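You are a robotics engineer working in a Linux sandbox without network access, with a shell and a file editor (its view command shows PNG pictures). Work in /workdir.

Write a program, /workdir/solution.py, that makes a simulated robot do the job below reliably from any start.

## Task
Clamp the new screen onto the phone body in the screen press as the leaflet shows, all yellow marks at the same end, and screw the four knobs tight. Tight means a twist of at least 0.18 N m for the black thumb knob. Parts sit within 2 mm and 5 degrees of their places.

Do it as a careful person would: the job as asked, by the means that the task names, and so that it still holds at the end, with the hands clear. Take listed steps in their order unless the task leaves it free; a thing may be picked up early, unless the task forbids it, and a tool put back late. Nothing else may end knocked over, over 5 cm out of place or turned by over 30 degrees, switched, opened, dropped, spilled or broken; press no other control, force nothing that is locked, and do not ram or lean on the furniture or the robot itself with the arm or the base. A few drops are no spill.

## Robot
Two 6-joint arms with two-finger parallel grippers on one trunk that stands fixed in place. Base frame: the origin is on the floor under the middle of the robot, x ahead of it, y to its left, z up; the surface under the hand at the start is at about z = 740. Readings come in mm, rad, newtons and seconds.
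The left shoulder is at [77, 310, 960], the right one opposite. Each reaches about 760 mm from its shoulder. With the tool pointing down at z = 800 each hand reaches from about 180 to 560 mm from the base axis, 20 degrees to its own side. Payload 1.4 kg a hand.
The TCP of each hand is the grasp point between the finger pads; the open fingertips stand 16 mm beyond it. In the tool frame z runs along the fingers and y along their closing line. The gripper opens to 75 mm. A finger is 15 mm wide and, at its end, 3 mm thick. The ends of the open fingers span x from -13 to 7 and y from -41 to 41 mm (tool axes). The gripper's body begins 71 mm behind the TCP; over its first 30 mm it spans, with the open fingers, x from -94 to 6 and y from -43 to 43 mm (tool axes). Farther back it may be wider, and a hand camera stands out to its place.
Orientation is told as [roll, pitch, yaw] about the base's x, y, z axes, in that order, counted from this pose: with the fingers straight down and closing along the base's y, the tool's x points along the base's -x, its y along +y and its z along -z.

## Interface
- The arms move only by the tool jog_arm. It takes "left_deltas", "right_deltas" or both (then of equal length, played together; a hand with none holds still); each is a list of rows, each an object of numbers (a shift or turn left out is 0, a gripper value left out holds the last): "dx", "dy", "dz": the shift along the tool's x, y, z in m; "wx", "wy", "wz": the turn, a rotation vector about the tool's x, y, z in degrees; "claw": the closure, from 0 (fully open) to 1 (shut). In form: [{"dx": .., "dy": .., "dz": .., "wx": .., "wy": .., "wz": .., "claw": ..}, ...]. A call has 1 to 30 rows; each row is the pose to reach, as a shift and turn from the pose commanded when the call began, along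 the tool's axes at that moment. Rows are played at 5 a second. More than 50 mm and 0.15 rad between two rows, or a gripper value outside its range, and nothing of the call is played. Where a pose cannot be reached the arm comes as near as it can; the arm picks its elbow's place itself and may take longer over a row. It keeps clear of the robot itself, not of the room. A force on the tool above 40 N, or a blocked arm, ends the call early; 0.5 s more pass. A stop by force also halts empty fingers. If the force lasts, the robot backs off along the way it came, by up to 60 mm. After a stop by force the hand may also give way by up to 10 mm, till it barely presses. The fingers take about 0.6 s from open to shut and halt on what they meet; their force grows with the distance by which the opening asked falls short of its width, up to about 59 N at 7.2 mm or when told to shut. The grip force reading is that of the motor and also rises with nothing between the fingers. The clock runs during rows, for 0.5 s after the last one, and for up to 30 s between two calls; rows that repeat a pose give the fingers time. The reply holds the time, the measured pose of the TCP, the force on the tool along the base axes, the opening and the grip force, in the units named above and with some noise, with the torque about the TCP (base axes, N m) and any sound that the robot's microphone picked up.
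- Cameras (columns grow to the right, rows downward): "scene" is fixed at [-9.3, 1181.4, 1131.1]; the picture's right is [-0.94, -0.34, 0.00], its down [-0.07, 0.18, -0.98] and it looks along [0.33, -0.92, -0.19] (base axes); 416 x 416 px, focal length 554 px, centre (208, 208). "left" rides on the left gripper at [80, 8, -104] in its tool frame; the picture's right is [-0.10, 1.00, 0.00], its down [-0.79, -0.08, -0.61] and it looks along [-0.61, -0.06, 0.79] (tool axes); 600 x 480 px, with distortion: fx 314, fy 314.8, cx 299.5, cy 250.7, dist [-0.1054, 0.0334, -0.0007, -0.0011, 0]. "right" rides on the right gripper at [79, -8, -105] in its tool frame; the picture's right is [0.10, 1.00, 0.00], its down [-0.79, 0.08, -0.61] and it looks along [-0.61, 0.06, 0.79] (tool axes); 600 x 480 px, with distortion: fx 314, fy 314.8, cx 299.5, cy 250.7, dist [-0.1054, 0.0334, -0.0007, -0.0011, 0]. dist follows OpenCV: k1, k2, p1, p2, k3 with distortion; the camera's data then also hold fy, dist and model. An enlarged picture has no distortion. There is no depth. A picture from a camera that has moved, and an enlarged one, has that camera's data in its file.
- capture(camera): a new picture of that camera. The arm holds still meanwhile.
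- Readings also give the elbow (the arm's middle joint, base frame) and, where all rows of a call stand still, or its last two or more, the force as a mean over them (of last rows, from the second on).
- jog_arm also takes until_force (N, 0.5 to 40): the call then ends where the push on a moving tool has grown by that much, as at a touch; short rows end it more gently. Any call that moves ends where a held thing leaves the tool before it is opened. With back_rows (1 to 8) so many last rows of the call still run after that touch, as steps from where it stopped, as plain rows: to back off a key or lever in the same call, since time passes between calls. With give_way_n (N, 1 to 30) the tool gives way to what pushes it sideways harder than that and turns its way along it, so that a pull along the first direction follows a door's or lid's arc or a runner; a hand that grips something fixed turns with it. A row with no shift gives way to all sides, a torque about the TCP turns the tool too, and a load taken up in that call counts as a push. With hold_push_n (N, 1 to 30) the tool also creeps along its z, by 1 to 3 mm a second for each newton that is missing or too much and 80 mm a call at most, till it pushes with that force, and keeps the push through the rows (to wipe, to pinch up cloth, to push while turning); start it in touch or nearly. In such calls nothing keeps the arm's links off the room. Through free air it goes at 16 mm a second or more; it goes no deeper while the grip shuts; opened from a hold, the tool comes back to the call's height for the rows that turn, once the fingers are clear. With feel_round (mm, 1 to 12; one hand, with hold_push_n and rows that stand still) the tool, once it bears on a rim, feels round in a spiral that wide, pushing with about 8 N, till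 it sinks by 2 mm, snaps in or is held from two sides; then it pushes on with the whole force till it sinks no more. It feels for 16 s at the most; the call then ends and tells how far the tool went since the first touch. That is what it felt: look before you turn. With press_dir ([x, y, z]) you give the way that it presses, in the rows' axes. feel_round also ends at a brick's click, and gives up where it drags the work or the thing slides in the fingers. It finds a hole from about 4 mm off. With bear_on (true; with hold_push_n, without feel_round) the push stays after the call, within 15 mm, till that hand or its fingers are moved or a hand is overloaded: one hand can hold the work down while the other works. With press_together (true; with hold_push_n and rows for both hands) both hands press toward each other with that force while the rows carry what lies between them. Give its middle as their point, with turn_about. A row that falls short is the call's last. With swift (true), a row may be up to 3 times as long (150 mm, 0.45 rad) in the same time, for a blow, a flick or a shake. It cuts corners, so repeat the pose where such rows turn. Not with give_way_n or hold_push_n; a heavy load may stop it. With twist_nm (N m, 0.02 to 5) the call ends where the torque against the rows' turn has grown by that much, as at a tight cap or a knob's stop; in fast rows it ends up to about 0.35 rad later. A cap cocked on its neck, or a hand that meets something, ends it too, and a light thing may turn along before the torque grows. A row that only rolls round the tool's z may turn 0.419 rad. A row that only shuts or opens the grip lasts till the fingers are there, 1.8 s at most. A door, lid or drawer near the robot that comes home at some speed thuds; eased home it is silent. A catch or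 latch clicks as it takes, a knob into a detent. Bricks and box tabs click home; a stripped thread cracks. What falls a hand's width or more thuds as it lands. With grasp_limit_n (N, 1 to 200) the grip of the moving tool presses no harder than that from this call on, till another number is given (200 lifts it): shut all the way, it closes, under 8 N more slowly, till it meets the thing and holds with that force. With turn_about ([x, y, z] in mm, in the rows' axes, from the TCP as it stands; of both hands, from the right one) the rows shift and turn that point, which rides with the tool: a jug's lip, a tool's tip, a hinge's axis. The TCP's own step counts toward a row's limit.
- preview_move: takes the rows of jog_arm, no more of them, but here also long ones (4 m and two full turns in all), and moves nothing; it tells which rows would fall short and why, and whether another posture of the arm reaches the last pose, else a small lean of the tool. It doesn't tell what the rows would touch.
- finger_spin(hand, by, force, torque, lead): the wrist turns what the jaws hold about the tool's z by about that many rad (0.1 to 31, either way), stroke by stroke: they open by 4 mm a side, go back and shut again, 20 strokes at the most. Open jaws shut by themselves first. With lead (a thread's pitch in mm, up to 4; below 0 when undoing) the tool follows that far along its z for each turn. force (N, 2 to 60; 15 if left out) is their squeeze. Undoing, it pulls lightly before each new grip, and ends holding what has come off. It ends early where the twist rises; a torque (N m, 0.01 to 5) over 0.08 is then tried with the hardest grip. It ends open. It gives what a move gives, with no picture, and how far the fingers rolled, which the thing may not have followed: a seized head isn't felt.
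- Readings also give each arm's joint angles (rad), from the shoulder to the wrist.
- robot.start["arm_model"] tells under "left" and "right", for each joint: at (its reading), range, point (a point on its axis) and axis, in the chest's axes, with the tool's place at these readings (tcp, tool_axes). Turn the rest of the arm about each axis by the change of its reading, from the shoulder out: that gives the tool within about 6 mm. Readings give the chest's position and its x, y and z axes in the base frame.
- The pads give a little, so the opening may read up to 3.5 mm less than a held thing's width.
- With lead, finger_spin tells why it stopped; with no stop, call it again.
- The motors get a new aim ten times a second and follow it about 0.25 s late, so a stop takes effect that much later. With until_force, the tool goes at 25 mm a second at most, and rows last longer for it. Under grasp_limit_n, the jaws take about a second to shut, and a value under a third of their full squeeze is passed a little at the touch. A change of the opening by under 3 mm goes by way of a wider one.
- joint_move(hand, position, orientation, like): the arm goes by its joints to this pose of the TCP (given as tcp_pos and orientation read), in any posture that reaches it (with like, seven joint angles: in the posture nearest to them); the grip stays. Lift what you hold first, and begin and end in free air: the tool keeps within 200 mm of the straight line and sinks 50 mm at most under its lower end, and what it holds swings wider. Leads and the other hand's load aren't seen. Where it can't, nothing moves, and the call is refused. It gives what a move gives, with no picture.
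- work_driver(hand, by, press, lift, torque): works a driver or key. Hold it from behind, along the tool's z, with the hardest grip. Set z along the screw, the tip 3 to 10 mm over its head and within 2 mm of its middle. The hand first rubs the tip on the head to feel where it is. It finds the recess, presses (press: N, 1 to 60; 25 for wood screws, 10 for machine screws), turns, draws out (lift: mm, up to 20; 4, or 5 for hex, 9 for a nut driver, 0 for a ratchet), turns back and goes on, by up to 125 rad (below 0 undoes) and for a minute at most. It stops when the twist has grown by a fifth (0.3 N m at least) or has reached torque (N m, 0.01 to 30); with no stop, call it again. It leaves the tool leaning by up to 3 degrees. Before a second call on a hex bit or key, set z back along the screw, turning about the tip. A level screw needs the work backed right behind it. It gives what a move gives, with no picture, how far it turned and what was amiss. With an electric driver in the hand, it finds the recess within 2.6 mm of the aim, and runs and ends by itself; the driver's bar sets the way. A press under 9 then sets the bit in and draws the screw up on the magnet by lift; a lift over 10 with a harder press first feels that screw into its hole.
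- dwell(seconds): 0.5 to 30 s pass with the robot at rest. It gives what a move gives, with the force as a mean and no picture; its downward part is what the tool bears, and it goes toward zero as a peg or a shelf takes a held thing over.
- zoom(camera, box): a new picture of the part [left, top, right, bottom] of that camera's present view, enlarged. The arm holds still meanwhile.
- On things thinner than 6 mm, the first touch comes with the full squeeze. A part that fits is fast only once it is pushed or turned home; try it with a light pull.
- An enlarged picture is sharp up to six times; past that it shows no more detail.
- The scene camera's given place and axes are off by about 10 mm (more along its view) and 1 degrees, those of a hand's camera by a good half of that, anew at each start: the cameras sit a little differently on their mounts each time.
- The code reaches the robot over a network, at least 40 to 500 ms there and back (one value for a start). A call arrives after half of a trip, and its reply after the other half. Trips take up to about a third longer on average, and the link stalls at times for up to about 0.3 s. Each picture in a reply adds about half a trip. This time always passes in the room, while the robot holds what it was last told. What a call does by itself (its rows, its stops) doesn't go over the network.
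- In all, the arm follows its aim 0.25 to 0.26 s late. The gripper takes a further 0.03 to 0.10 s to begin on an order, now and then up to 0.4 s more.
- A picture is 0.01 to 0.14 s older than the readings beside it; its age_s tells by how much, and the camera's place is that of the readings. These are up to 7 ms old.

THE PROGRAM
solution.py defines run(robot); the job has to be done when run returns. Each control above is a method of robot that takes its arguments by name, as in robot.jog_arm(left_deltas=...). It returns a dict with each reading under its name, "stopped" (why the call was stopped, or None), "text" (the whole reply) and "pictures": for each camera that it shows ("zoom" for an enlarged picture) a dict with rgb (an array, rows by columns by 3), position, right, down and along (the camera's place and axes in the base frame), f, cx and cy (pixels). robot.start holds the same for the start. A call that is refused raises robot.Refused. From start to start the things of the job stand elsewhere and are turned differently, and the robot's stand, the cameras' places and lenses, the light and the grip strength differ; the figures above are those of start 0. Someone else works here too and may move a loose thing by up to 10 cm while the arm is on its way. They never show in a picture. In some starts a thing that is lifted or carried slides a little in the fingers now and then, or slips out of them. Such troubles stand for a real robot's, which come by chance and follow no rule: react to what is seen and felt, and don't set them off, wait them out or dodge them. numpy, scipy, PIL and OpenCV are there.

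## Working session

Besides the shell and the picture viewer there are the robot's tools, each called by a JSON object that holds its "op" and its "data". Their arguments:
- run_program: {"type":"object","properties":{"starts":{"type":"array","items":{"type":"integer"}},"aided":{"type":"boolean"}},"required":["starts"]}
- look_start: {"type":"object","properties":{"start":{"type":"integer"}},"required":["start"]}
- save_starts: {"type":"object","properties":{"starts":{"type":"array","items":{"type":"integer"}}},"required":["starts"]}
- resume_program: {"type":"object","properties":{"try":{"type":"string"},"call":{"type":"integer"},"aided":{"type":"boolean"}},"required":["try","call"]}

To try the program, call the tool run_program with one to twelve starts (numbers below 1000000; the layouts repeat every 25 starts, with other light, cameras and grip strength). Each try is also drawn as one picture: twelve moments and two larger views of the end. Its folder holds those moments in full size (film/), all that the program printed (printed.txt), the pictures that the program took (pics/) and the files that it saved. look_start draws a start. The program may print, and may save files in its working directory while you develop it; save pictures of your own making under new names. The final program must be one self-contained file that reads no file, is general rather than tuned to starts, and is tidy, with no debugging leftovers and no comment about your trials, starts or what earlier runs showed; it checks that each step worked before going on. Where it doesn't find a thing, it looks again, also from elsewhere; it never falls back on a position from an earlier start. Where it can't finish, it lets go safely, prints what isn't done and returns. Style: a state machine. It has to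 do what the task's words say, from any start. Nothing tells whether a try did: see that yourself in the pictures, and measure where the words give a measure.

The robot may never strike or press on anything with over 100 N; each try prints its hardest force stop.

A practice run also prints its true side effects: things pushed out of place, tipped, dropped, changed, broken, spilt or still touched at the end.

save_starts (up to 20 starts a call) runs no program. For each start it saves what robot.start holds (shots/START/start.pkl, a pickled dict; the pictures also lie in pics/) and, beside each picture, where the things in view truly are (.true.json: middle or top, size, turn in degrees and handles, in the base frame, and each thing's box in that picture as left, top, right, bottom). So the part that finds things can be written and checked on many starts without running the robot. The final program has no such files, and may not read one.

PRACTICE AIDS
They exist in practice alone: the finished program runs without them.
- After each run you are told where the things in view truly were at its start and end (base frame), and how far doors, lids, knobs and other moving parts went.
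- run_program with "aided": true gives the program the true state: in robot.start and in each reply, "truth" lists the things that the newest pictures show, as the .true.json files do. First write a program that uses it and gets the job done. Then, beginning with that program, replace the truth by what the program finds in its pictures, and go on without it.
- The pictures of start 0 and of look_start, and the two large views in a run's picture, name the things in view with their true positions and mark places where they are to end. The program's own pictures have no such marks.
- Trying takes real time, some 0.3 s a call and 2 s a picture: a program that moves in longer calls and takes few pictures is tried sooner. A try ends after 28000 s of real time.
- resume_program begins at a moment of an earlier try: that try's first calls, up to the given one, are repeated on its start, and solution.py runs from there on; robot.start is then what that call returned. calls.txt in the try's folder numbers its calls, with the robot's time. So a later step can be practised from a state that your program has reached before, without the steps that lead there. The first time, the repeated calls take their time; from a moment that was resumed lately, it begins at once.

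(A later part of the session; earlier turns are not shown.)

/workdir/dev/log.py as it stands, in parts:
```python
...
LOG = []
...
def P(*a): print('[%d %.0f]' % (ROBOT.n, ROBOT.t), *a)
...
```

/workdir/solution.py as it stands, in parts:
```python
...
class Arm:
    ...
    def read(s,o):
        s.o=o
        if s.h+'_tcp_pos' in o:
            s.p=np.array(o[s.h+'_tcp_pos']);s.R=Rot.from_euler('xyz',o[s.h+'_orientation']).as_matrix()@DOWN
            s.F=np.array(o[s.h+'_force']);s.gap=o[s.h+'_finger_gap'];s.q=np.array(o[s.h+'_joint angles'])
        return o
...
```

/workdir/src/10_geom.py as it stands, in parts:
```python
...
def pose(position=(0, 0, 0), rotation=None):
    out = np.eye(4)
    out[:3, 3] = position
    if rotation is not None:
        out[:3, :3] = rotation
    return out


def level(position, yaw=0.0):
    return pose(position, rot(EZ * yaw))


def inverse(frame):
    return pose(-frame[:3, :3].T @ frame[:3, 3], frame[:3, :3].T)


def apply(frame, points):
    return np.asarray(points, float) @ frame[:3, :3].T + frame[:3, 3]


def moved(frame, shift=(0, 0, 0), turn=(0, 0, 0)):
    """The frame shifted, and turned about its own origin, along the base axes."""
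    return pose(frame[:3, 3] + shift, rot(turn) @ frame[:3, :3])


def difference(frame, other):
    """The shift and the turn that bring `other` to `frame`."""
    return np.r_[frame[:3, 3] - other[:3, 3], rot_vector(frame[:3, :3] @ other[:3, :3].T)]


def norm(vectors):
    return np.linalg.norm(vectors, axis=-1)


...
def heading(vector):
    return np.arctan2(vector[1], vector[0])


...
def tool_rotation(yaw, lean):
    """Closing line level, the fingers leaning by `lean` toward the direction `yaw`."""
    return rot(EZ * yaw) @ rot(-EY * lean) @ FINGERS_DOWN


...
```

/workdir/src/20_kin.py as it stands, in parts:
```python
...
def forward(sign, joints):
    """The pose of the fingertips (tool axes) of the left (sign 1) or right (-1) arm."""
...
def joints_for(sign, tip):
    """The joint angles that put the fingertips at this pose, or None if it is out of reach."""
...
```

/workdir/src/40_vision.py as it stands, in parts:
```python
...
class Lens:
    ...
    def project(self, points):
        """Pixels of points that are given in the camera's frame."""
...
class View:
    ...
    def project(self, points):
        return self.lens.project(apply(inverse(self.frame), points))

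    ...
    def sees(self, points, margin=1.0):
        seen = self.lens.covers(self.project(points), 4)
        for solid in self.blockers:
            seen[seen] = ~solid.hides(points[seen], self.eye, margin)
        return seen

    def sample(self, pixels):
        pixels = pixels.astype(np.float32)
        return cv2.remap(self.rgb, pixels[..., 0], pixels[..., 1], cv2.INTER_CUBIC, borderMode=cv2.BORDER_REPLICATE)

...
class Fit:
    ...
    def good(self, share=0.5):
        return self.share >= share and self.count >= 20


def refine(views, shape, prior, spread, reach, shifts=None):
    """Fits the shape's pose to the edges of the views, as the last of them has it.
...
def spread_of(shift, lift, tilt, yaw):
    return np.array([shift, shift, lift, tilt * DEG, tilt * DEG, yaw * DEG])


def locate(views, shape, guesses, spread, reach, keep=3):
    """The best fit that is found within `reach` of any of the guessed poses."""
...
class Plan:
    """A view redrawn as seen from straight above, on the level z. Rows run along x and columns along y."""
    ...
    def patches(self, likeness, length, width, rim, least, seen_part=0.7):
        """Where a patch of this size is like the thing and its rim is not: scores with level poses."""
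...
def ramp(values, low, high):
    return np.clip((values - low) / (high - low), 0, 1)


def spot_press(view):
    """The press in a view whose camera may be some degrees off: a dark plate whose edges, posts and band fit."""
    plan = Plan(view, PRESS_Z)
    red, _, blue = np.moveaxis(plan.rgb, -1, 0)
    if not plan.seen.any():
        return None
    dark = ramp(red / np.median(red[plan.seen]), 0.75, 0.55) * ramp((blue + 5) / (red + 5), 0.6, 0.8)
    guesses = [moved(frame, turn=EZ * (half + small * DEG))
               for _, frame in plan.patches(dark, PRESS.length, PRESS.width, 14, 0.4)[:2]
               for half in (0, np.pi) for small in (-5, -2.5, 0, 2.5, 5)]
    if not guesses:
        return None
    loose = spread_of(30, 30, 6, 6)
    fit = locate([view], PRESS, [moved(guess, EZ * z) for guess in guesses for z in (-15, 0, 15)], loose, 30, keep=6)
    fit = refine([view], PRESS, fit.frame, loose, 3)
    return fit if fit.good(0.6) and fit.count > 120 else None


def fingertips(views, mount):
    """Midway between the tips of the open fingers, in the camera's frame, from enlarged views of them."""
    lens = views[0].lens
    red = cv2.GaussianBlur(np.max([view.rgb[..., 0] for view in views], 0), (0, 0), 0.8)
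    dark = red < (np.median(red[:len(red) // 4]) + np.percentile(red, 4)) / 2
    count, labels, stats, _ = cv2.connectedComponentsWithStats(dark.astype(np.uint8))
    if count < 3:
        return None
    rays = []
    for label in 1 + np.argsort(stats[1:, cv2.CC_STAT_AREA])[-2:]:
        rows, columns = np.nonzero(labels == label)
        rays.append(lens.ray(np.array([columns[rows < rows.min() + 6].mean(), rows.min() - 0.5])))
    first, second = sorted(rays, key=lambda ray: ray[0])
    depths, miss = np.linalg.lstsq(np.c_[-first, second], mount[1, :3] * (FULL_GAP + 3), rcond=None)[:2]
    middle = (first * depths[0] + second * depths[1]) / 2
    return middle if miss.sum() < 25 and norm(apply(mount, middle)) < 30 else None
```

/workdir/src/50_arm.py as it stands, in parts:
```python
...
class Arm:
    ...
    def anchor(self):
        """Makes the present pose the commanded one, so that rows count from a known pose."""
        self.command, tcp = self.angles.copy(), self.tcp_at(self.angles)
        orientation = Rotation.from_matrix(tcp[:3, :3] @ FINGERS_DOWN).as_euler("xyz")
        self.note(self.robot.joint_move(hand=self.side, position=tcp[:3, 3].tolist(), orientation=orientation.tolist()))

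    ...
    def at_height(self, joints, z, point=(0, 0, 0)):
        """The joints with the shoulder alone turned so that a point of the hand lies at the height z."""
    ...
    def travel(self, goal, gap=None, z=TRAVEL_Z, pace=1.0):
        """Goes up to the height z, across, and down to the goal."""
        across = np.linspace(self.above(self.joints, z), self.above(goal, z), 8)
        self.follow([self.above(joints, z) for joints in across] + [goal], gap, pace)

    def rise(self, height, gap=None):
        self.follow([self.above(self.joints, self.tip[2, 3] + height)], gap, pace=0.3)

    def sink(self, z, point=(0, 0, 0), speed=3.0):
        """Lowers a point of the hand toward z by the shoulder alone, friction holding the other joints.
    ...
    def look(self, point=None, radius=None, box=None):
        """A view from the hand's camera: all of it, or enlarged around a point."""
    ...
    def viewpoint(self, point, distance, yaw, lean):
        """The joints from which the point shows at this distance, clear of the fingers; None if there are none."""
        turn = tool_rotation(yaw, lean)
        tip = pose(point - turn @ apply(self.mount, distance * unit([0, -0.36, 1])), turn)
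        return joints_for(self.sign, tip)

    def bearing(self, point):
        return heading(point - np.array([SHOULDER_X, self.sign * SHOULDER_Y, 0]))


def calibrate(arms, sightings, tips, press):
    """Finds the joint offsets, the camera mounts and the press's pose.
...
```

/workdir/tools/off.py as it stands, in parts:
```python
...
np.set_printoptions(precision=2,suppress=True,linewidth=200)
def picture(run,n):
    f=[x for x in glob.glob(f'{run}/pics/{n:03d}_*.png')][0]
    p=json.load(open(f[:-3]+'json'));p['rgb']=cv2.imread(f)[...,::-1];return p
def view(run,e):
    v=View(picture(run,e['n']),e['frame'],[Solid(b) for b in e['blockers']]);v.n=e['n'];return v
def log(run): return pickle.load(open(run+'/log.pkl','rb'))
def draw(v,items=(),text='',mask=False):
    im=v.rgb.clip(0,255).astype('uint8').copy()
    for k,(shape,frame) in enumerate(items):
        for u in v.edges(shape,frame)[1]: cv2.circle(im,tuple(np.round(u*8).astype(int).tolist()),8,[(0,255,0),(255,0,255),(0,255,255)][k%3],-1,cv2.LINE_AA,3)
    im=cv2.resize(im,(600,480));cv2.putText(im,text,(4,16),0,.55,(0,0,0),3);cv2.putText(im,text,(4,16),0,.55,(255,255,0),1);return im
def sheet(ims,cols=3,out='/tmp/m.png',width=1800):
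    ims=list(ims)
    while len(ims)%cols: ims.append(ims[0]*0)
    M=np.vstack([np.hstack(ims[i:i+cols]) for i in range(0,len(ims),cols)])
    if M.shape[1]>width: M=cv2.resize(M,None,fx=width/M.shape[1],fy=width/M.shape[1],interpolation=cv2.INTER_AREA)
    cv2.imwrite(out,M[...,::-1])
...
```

View /tmp/m.png

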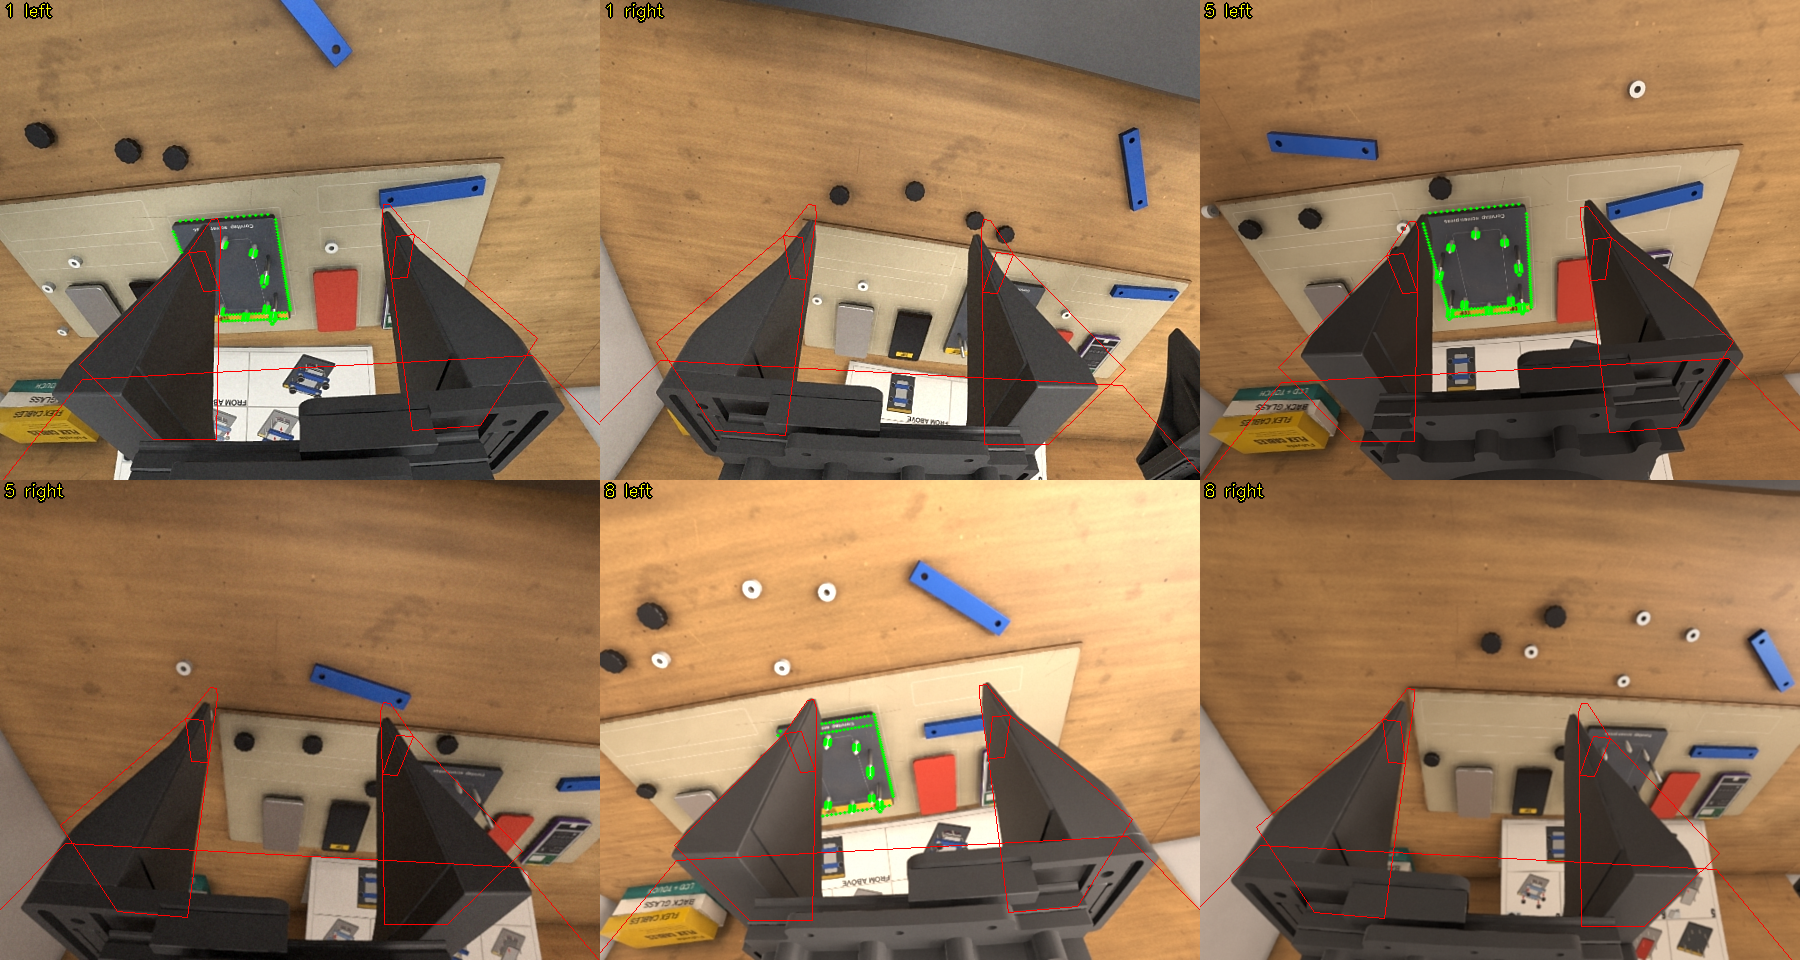

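```bash
cd /workdir && python3 - <<'E'
s=open('src/40_vision.py').read()
a=s.index('def spot_press');b=s.index('def fingertips')
s=s[:a]+'''def yellow_at(view, points):
    """How yellow the picture is where it shows these points, from 0 to 1."""
    points = points[view.sees(points)]
    if len(points) == 0:
        return 0.0
    red, green, blue = view.sample(view.project(points)[None])[0].T + 5
    return float(np.mean(ramp(blue / green, 0.55, 0.4) * (green > 0.6 * red)))


def spot_press(view):
    """The press in a view whose camera may be some degrees off: a dark plate with posts and a yellow band."""
    plan = Plan(view, PRESS_Z)
    if not plan.seen.any():
        return None
    red, _, blue = np.moveaxis(plan.rgb, -1, 0)
    dark = ramp(red / np.median(red[plan.seen]), 0.75, 0.55) * ramp((blue + 5) / (red + 5), 0.6, 0.8)
    band = np.linspace((79, -55, 0), (79, 55, 0), 30)
    loose = spread_of(30, 30, 6, 6)
    for (_, frame), end in product(plan.patches(dark, PRESS.length, PRESS.width, 14, 0.4)[:2], (0, np.pi)):
        guesses = [moved(frame, EZ * z, EZ * (end + yaw * DEG)) for yaw in (-5, -2.5, 0, 2.5, 5) for z in (-20, 0, 20)]
        fit = refine([view], PRESS, locate([view], PRESS, guesses, loose, 30, keep=5).frame, loose, 3)
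        if fit.good(0.65) and fit.count > 120 and yellow_at(view, apply(fit.frame, band)) > 0.35:
            return fit
    return None


'''+s[b:]
open('src/40_vision.py','w').write(s)
E
cat > exp/e6.py <<'E'
def park(arm, gap=None):
    arm.travel(joints_for(arm.sign, pose((290, arm.sign * 420, 940), tool_rotation(0, 0))), gap)

def varied_viewpoints(arm, point, count):
    options = [arm.viewpoint(point, distance, arm.bearing(point) + yaw * DEG, lean * DEG)
               for distance, yaw, lean in product((230, 300, 380), range(-80, 81, 20), range(-10, 41, 10))]
    options = [j for j in options if j is not None and forward(arm.sign, j)[2, 3] > TRAVEL_Z + 15]
    chosen = [arm.joints]
    for _ in range(count):
        chosen.append(max(options, key=lambda j: min(norm((j - o) * [2, 1, 1, 1, 1, 0.4]) for o in chosen)))
    return sorted(chosen[1:], key=lambda j: j[5])

def setup(robot, survey=True):
    L, R = Arm(robot, 'left'), Arm(robot, 'right')
    arms = [L, R]; tips = {}; sightings = []; press = None; views = []
    for a in arms:
        q = a.angles.copy(); a.anchor(); P('anchor', (a.angles - q) * 1e3)
        park(a, FULL_GAP)
    for a in arms:
        box = [175, 130, 425, 300]
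        shots = [a.look(box=box)]
        a.travel(joints_for(a.sign, pose((270, a.sign * 280, 940), tool_rotation(0, -10 * DEG))))
        shots.append(a.look(box=box))
        tips[a] = fingertips(shots, a.read_mount)
        a.mount = moved(a.read_mount, -apply(a.read_mount, tips[a]))
        P('tip', a.side, apply(a.read_mount, tips[a]))
        point = np.array([520, 100, PRESS_Z]) if press is None else press[:3, 3]
        a.travel(a.viewpoint(point, 360, a.bearing(point), 20 * DEG))
        v = a.look(); f = spot_press(v)
        sightings.append((a, a.angles, inverse(v.frame) @ f.frame))
        if press is None: press = level(np.r_[f.frame[:2, 3], PRESS_Z], heading(f.frame[:3, 0]))
        base = level(np.r_[press[:2, 3], PRESS_Z], heading(press[:3, 0]))
        press = calibrate(arms, sightings, tips, base)
        for j in varied_viewpoints(a, press[:3, 3], 8):
            a.travel(j, z=TRAVEL_Z + 15); v = a.look()
            f = locate([v], PRESS, [moved(press, EZ * z, EZ * y * DEG) for z in (-10, 0, 10) for y in (-3, 0, 3)], spread_of(30, 30, 6, 6), 35)
            f = refine([v], PRESS, f.frame, spread_of(30, 30, 6, 6), 2)
            P(a.side, '%.2f' % f.share, f.count, difference(f.frame, press) * [1, 1, 1, 57, 57, 57])
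            if f.good(0.65):
                sightings.append((a, a.angles, inverse(v.frame) @ f.frame))
                press = calibrate(arms, sightings, tips, base)
        P('offsets', a.offsets / DEG, 'mount', difference(a.mount, a.read_mount) * [1, 1, 1, 57, 57, 57], 'press', press[:3, 3], heading(press[:3, 0]) / DEG)
        if survey:
            for x, y, lean in ((650, 90, 28), (470, 100, 12), (290, 110, 0), (290, 350, 0), (470, 350, 12), (650, 330, 28)):
                j = a.viewpoint(np.array([x, a.sign * y, TABLE_Z]), 340, 0, lean * DEG)
                if j is None: P('no viewpoint', x, y); continue
                a.travel(j); views.append(a.look()); LOG[-1]['tag'] = 'survey'
        park(a)
    LOG.append(dict(kind='calib', press=press, sight=[(a.side, q, s) for a, q, s in sightings]))
    E = np.array([difference(forward(a.sign, q + a.offsets) @ a.mount @ s, press) * [1, 1, 1, 57, 57, 57] for a, q, s in sightings])
    P('resid', E.std(0))
    return L, R, press, views
E
cat > exp/e6b.py <<'E'
@logged
def run(robot):
    L, R, press, views = setup(robot)
    things = {}
    for e in [dict(o=robot.start)] + [e for e in LOG if e['kind'] == 'call']:
        T = e['o'].get('truth') or []
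        for t in (T['things'] if isinstance(T, dict) else T):
            if not any(norm(np.subtract(t['centre'], k)) < 12 for k in things) and 'board' not in t['name'] and 'base' not in t['name'] and 'leaflet' not in t['name']: things[tuple(t['centre'])] = t
    LOG.append(dict(kind='things', things=list(things.values())))
    for a in (R, L):
        for c, t in sorted(things.items(), key=lambda k: k[0][1]):
            c = np.array(c)
            if (c[1] > -20) != (a is L) or not any(w in t['name'] for w in ('pad', 'phone', 'screen', 'bar', 'collar', 'knob')): continue
            n = 0
            for lean in (0, 10, 20, 30, 40):
                j = a.viewpoint(c, 235, a.bearing(c) + (0 if n else 0.5), lean * DEG)
                if j is None or (n and lean < 30): continue
                a.travel(j); a.look(c, max(t['size']) / 2 + 25); LOG[-1].update(tag='close', thing=t); n += 1
                if n == 2: break
        if a is R: park(a)
    for lean, gap in ((18, 30), (0, 30), (-12, 30), (35, 30), (18, 30)):
        goal = joints_for(1, pose(apply(press, (-76, 0, 0)), tool_rotation(0, lean * DEG)))
        if goal is None: continue
        L.travel(L.at_height(goal, PRESS_Z + 18), gap=24)
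        P('hover', difference(L.tip, forward(1, L.at_height(goal, PRESS_Z + 18)))[:3])
        L.sink(PRESS_Z - 6)
        v = L.look(); f = locate([v], PRESS, [press], spread_of(3, 3, .5, .5), 8); LOG[-1].update(tag='touch', fit=f.frame)
        P('touch', lean, apply(inverse(press), L.tip[:3, 3]), apply(inverse(f.frame), L.tip[:3, 3]), '%.2f' % f.share, f.count, L.force)
        L.rise(30)
    park(L)
E
cat > tools/b.sh <<'E'
#!/bin/bash
cd /workdir; cat src/*.py dev/log.py "$@" > solution.py; python3 -m py_compile solution.py
E
chmod +x tools/b.sh; tools/b.sh exp/e6.py exp/e6b.py
```

```text
(no output)
```

{"op": "run_program", "data": {"starts": [14], "aided": true}}

```text
start 14: the program ran to its end; ended at 63 s after 41 calls; force stops 0; side effects: none; picture: runs/010_start14/film.png
truly, at the start (base frame, mm): red silicone pad middle [600.0, 280.0, 757.0], turned -90.0 degrees; purple phone body middle [600.0, 378.0, 758.0], turned -90.0 degrees; new black screen middle [600.0, 20.0, 756.0], turned -90.0 degrees; padded press plate middle [600.0, -78.0, 760.0], turned -90.0 degrees; blue clamp bar middle [505.0, 408.0, 753.0], turned 92.0 degrees; blue clamp bar middle [398.0, 336.0, 751.0], turned -82.0 degrees; white nylon collar middle [397.0, -104.0, 748.0], turned 165.0 degrees; white nylon collar middle [381.0, 177.0, 744.0], turned -134.0 degrees; white nylon collar middle [354.0, 138.0, 744.0], turned 152.0 degrees; white nylon collar middle [390.0, -185.0, 744.0], turned 173.0 degrees; black thumb knob middle [331.0, 36.0, 747.0], turned -84.0 degrees; black thumb knob middle [336.0, -74.0, 747.0], turned -178.0 degrees; black thumb knob middle [474.0, -84.0, 755.0], turned 153.0 degrees; black thumb knob middle [556.0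, -177.0, 751.0], turned -162.0 degrees; screen press base middle [538.0, 150.0, 779.0], turned -90.0 degrees; beige work board middle [538.0, 150.0, 747.0], turned -90.0 degrees
truly, at the end (base frame, mm): red silicone pad middle [600.0, 280.0, 757.0], turned -90.0 degrees; purple phone body middle [600.0, 378.0, 758.0], turned -90.0 degrees; new black screen middle [600.0, 20.0, 756.0], turned -90.0 degrees; padded press plate middle [600.0, -78.0, 760.0], turned -90.0 degrees; blue clamp bar middle [505.0, 408.0, 753.0], turned 92.0 degrees; blue clamp bar middle [398.0, 336.0, 751.0], turned -82.0 degrees; white nylon collar middle [397.0, -104.0, 748.0], turned 165.0 degrees; white nylon collar middle [381.0, 177.0, 744.0], turned -134.0 degrees; white nylon collar middle [354.0, 138.0, 744.0], turned 152.0 degrees; white nylon collar middle [390.0, -185.0, 744.0], turned 173.0 degrees; black thumb knob middle [331.0, 36.0, 747.0], turned -84.0 degrees; black thumb knob middle [336.0, -74.0, 747.0], turned -178.0 degrees; black thumb knob middle [474.0, -84.0, 755.0], turned 153.0 degrees; black thumb knob middle [556.0, -177.0, 751.0], turned -162.0 degrees; screen press base middle [538.0, 150.0, 779.0], turned -90.0 degrees; beige work board middle [538.0, 150.0, 747.0], turned -90.0 degrees
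[1 1] anchor [ 0.5  -0.05 -0.04 -0.25 -0.73  0.3 ]
[3 4] anchor [-0.    0.44 -0.15  0.4   0.54  0.05]
[7 10] tip left [11.19  2.3  -4.36]
[11 18] left 0.73 231 [-1.55  8.3  -1.52  0.14  0.28  0.11]
[13 21] left 0.90 284 [-2.28  3.47 -1.62 -0.31 -0.17  0.2 ]
[15 25] left 0.66 210 [-0.83 -1.09  2.11 -0.32  0.19  0.47]
[17 28] left 0.76 240 [ 1.42 -0.5   0.09  0.79 -0.27  0.46]
[19 30] left 0.84 264 [ 1.54 -2.25 -4.8   0.45 -0.58  0.46]
[21 34] left 0.80 254 [-0.76 -2.04 -3.3   0.53 -1.15  0.54]
[23 37] left 0.83 263 [-3.89 -2.59 -0.34  0.45 -0.1  -0.51]
[25 40] left 0.82 258 [-3.51  2.28  0.22  0.01 -0.03 -0.3 ]
[25 40] offsets [ 0.06 -0.26  0.56 -0.75 -1.85 -1.5 ] mount [-11.77  -2.11   3.9    0.16   0.34  -0.13] press [540.91 141.87 758.91] -0.20341366421170876
[41 63] tip right [ 2.61 -6.09 -0.57]
Traceback (most recent call last):
  File "solution.py", line 860, in run
    try: main(ROBOT)
         ~~~~^^^^^^^
  File "solution.py", line 919, in run
    L, R, press, views = setup(robot)
                         ~~~~~^^^^^^^
  File "solution.py", line 892, in setup
    a.travel(a.viewpoint(point, 360, a.bearing(point), 20 * DEG))
    ~~~~~~~~^^^^^^^^^^^^^^^^^^^^^^^^^^^^^^^^^^^^^^^^^^^^^^^^^^^^^
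  File "solution.py", line 752, in travel
    across = np.linspace(self.above(self.joints, z), self.above(goal, z), 8)
                                                     ~~~~~~~~~~^^^^^^^^^
  File "solution.py", line 744, in above
    tip = forward(self.sign, joints)
  File "solution.py", line 141, in forward
    turn = rot(EZ * joints[0])
                    ~~~~~~^^^
TypeError: 'NoneType' object is not subscriptable

calls 41 sim 63 wall 79 cpu 8
```

```bash
cd /workdir && cat > /tmp/t1.py <<'E'
exec(open('/workdir/tools/off.py').read())
run='runs/010_start14';L=log(run)
print(L[0]['o']['text'][:700])
es=[e for e in L if e['kind']=='look']
sheet([draw(view(run,e),[],str(e['n'])) for e in es[1:]],4)
E
python3 /tmp/t1.py
```

```text
t: 0.8
left_tcp_pos: [349.1, 182.8, 966.3]
left_orientation: [-0.014, -0.002, -0.007]
left_force: [0.7, 0.4, 0.2]
left_torque: [0.0, -0.02, -0.01]
left_finger_gap: 75.0
left_grip_force: 0.1
left_joint angles: [0.333, 0.305, 0.0, 1.525, 1.304, 1.559, 0.326]
left_elbow: [154.0, 267.0, 1212.0]
right_tcp_pos: [305.4, -129.3, 999.3]
right_orientation: [0.012, 0.003, 0.011]
right_force: [0.1, -0.2, 0.2]
right_torque: [0.0, -0.01, -0.02]
right_finger_gap: 75.0
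right_grip_force: 0.0
right_joint angles: [0.527, 0.244, 0.0, 1.473, 1.419, 1.559, 0.518]
right_elbow: [133.2, -258.0, 1215.9]
chest position: [-0.0, 0.1, 959.9]
chest axes: [[1.0, 0.0, 0.0], [0.0, 1.0, 0.0], [0.0, 0.0, 1.0]]Traceback (most recent call last):
  File "/tmp/t1.py", line 5, in <module>
    sheet([draw(view(run,e),[],str(e['n'])) for e in es[1:]],4)
                ~~~~^^^^^^^
  File "<string>", line 9, in view
  File "<string>", line 6, in picture
IndexError: list index out of range
```

View /tmp/m.png

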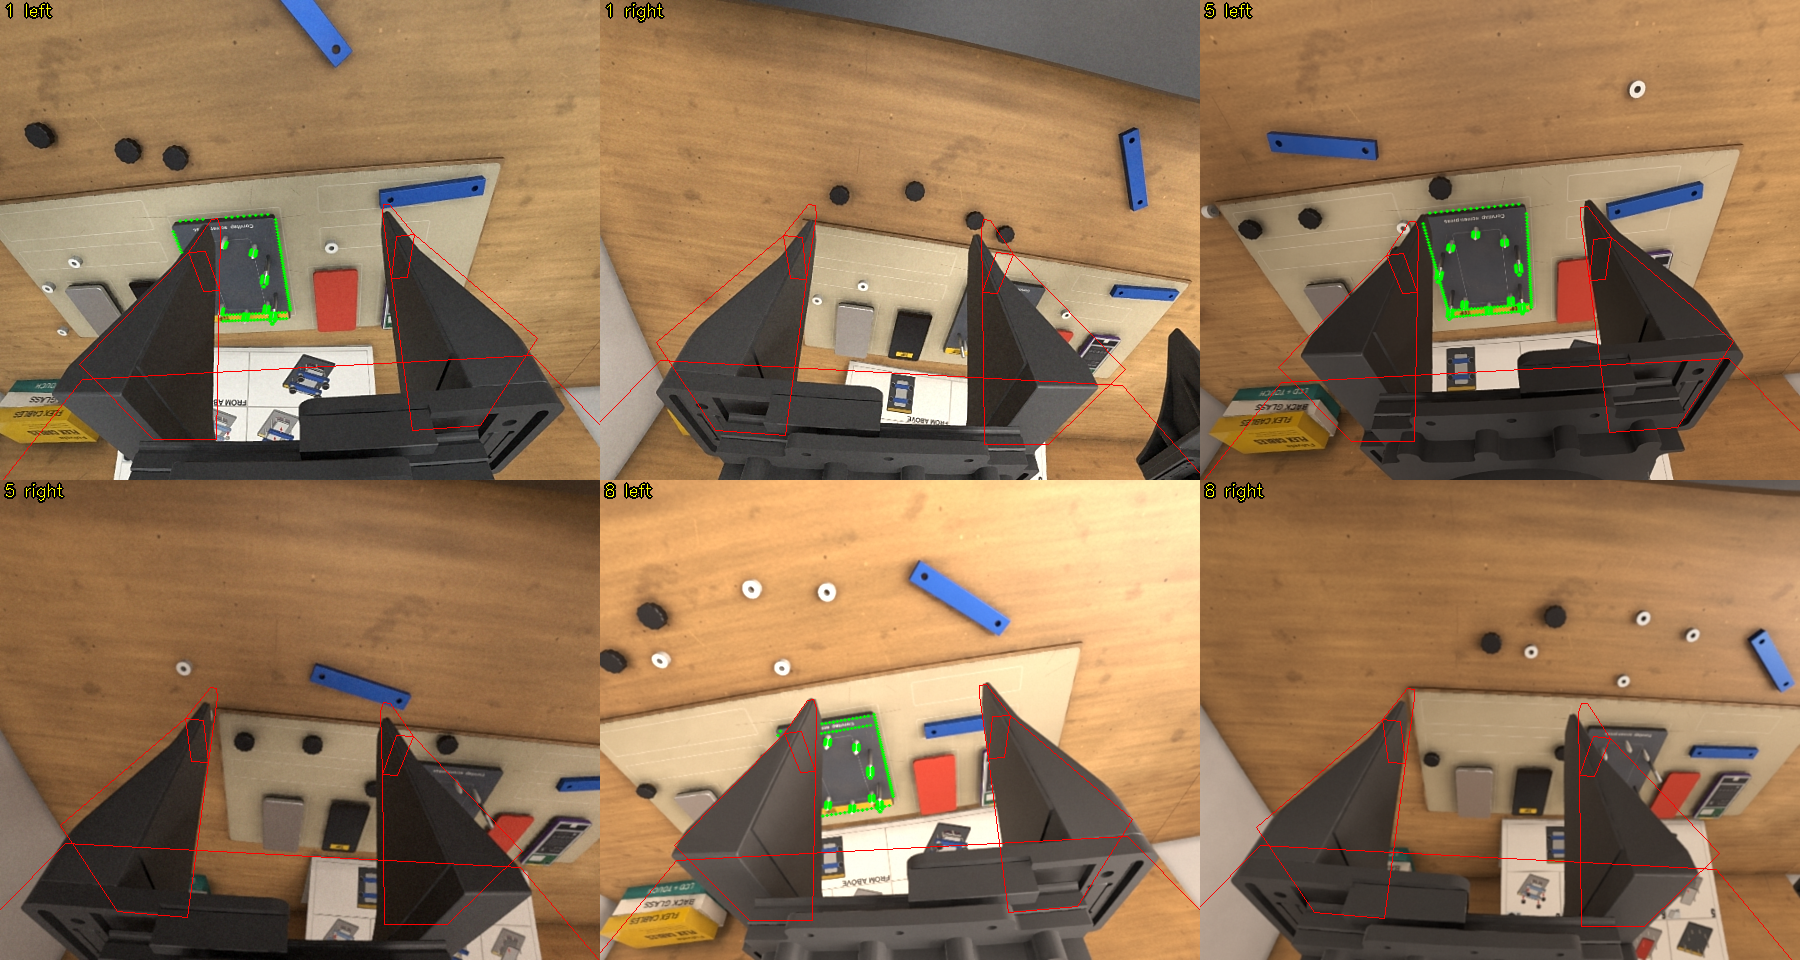

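```bash
cd /workdir && ls runs/010_start14/pics | grep png | tr '\n' ' '; head -12 runs/010_start14/calls.txt; ls runs/010_start14
```

```text
000_left.png 000_right.png 000_scene.png 006_zoom.png 008_zoom.png 011_left.png 014_left.png 016_left.png 019_left.png 021_left.png 024_left.png 026_left.png 029_left.png 031_left.png 034_left.png 036_left.png 038_left.png 041_left.png 043_left.png 045_left.png 048_zoom.png 050_zoom.png 1 0.8 s joint_move
2 3.6 s jog_arm
3 4.4 s joint_move
4 7.4 s jog_arm
5 7.5 s zoom
6 9.8 s jog_arm
7 9.9 s zoom
8 12.6 s jog_arm
9 12.7 s capture
10 17.9 s jog_arm
11 18.0 s capture
12 21.3 s jog_arm
calls.txt
film
film.png
log.pkl
pics
printed.txt
solution.py
```

```bash
cd /workdir && python3 - <<'E'
s=open('tools/off.py').read()
s=s.replace("""    f=[x for x in glob.glob(f'{run}/pics/{n:03d}_*.png')][0]
""","""    f=picfiles(run)[n]
""").replace("def picture(run,n):","""@lru_cache(None)
def picfiles(run):
    fs=sorted([x for x in glob.glob(f'{run}/pics/*.png') if '/000_' not in x.split('pics')[1]],key=lambda x:int(x.split('/')[-1].split('_')[0]))
    ns=[e['n'] for e in log(run) if e['kind']=='call' and e['name'] in('zoom','capture')]
    return dict(zip(ns,fs[-len(ns):]))
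def picture(run,n):""")
open('tools/off.py','w').write(s)
E
python3 /tmp/t1.py >/dev/null
```

```text
(no output)
```

View /tmp/m.png

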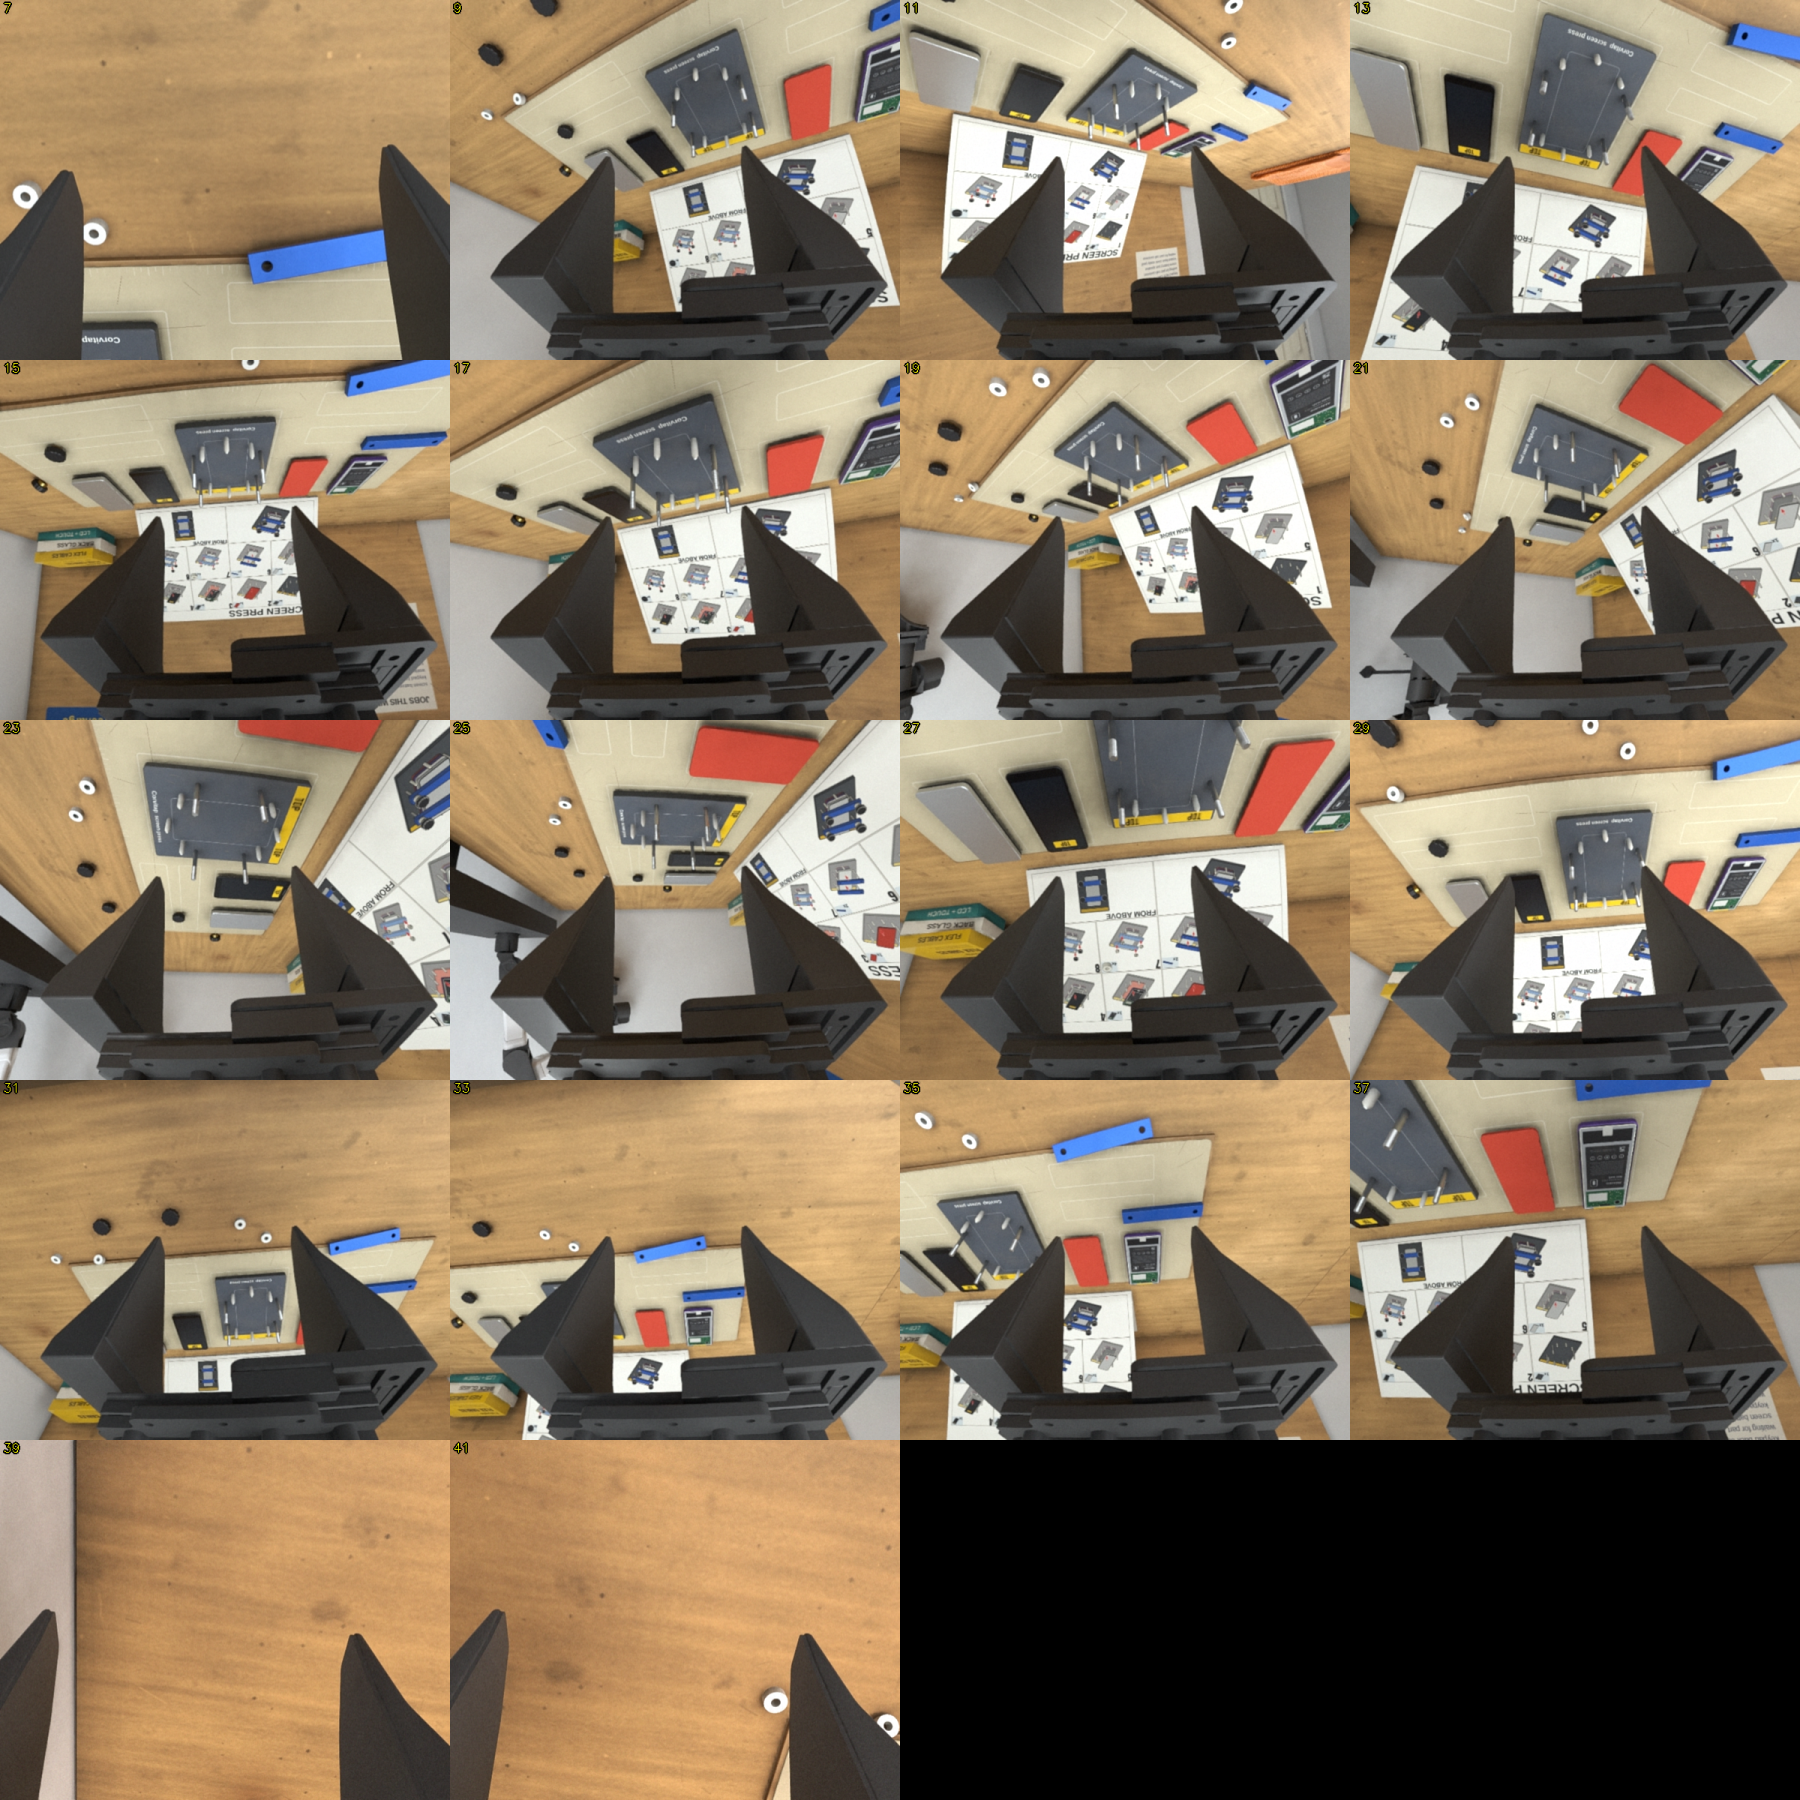

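```bash
cd /workdir && python3 - <<'E'
s=open('exp/e6.py').read()
s=s.replace("box = [175, 130, 425, 300]","box = [155, 120, 445, 300]")
s=s.replace("a.travel(a.viewpoint(point, 360, a.bearing(point), 20 * DEG))","a.travel(next(j for j in (a.viewpoint(point, 360, a.bearing(point), l * DEG) for l in range(15, 50, 5)) if j is not None))")
s=s.replace("((650, 90, 28), (470, 100, 12), (290, 110, 0), (290, 350, 0), (470, 350, 12), (650, 330, 28))","((610, 110, 26), (470, 100, 12), (320, 110, 0), (320, 330, 0), (470, 330, 12), (610, 330, 24))")
s=s.replace("            P(a.side, '%.2f' % f.share","            if f.share < .7: P(a.side, '%.2f' % f.share").replace("q = a.angles.copy(); a.anchor(); P('anchor', (a.angles - q) * 1e3)","a.anchor()").replace("        P('tip', a.side, apply(a.read_mount, tips[a]))\n","")
open('exp/e6.py','w').write(s)
E
tools/b.sh exp/e6.py exp/e6b.py
```

```text
(no output)
```

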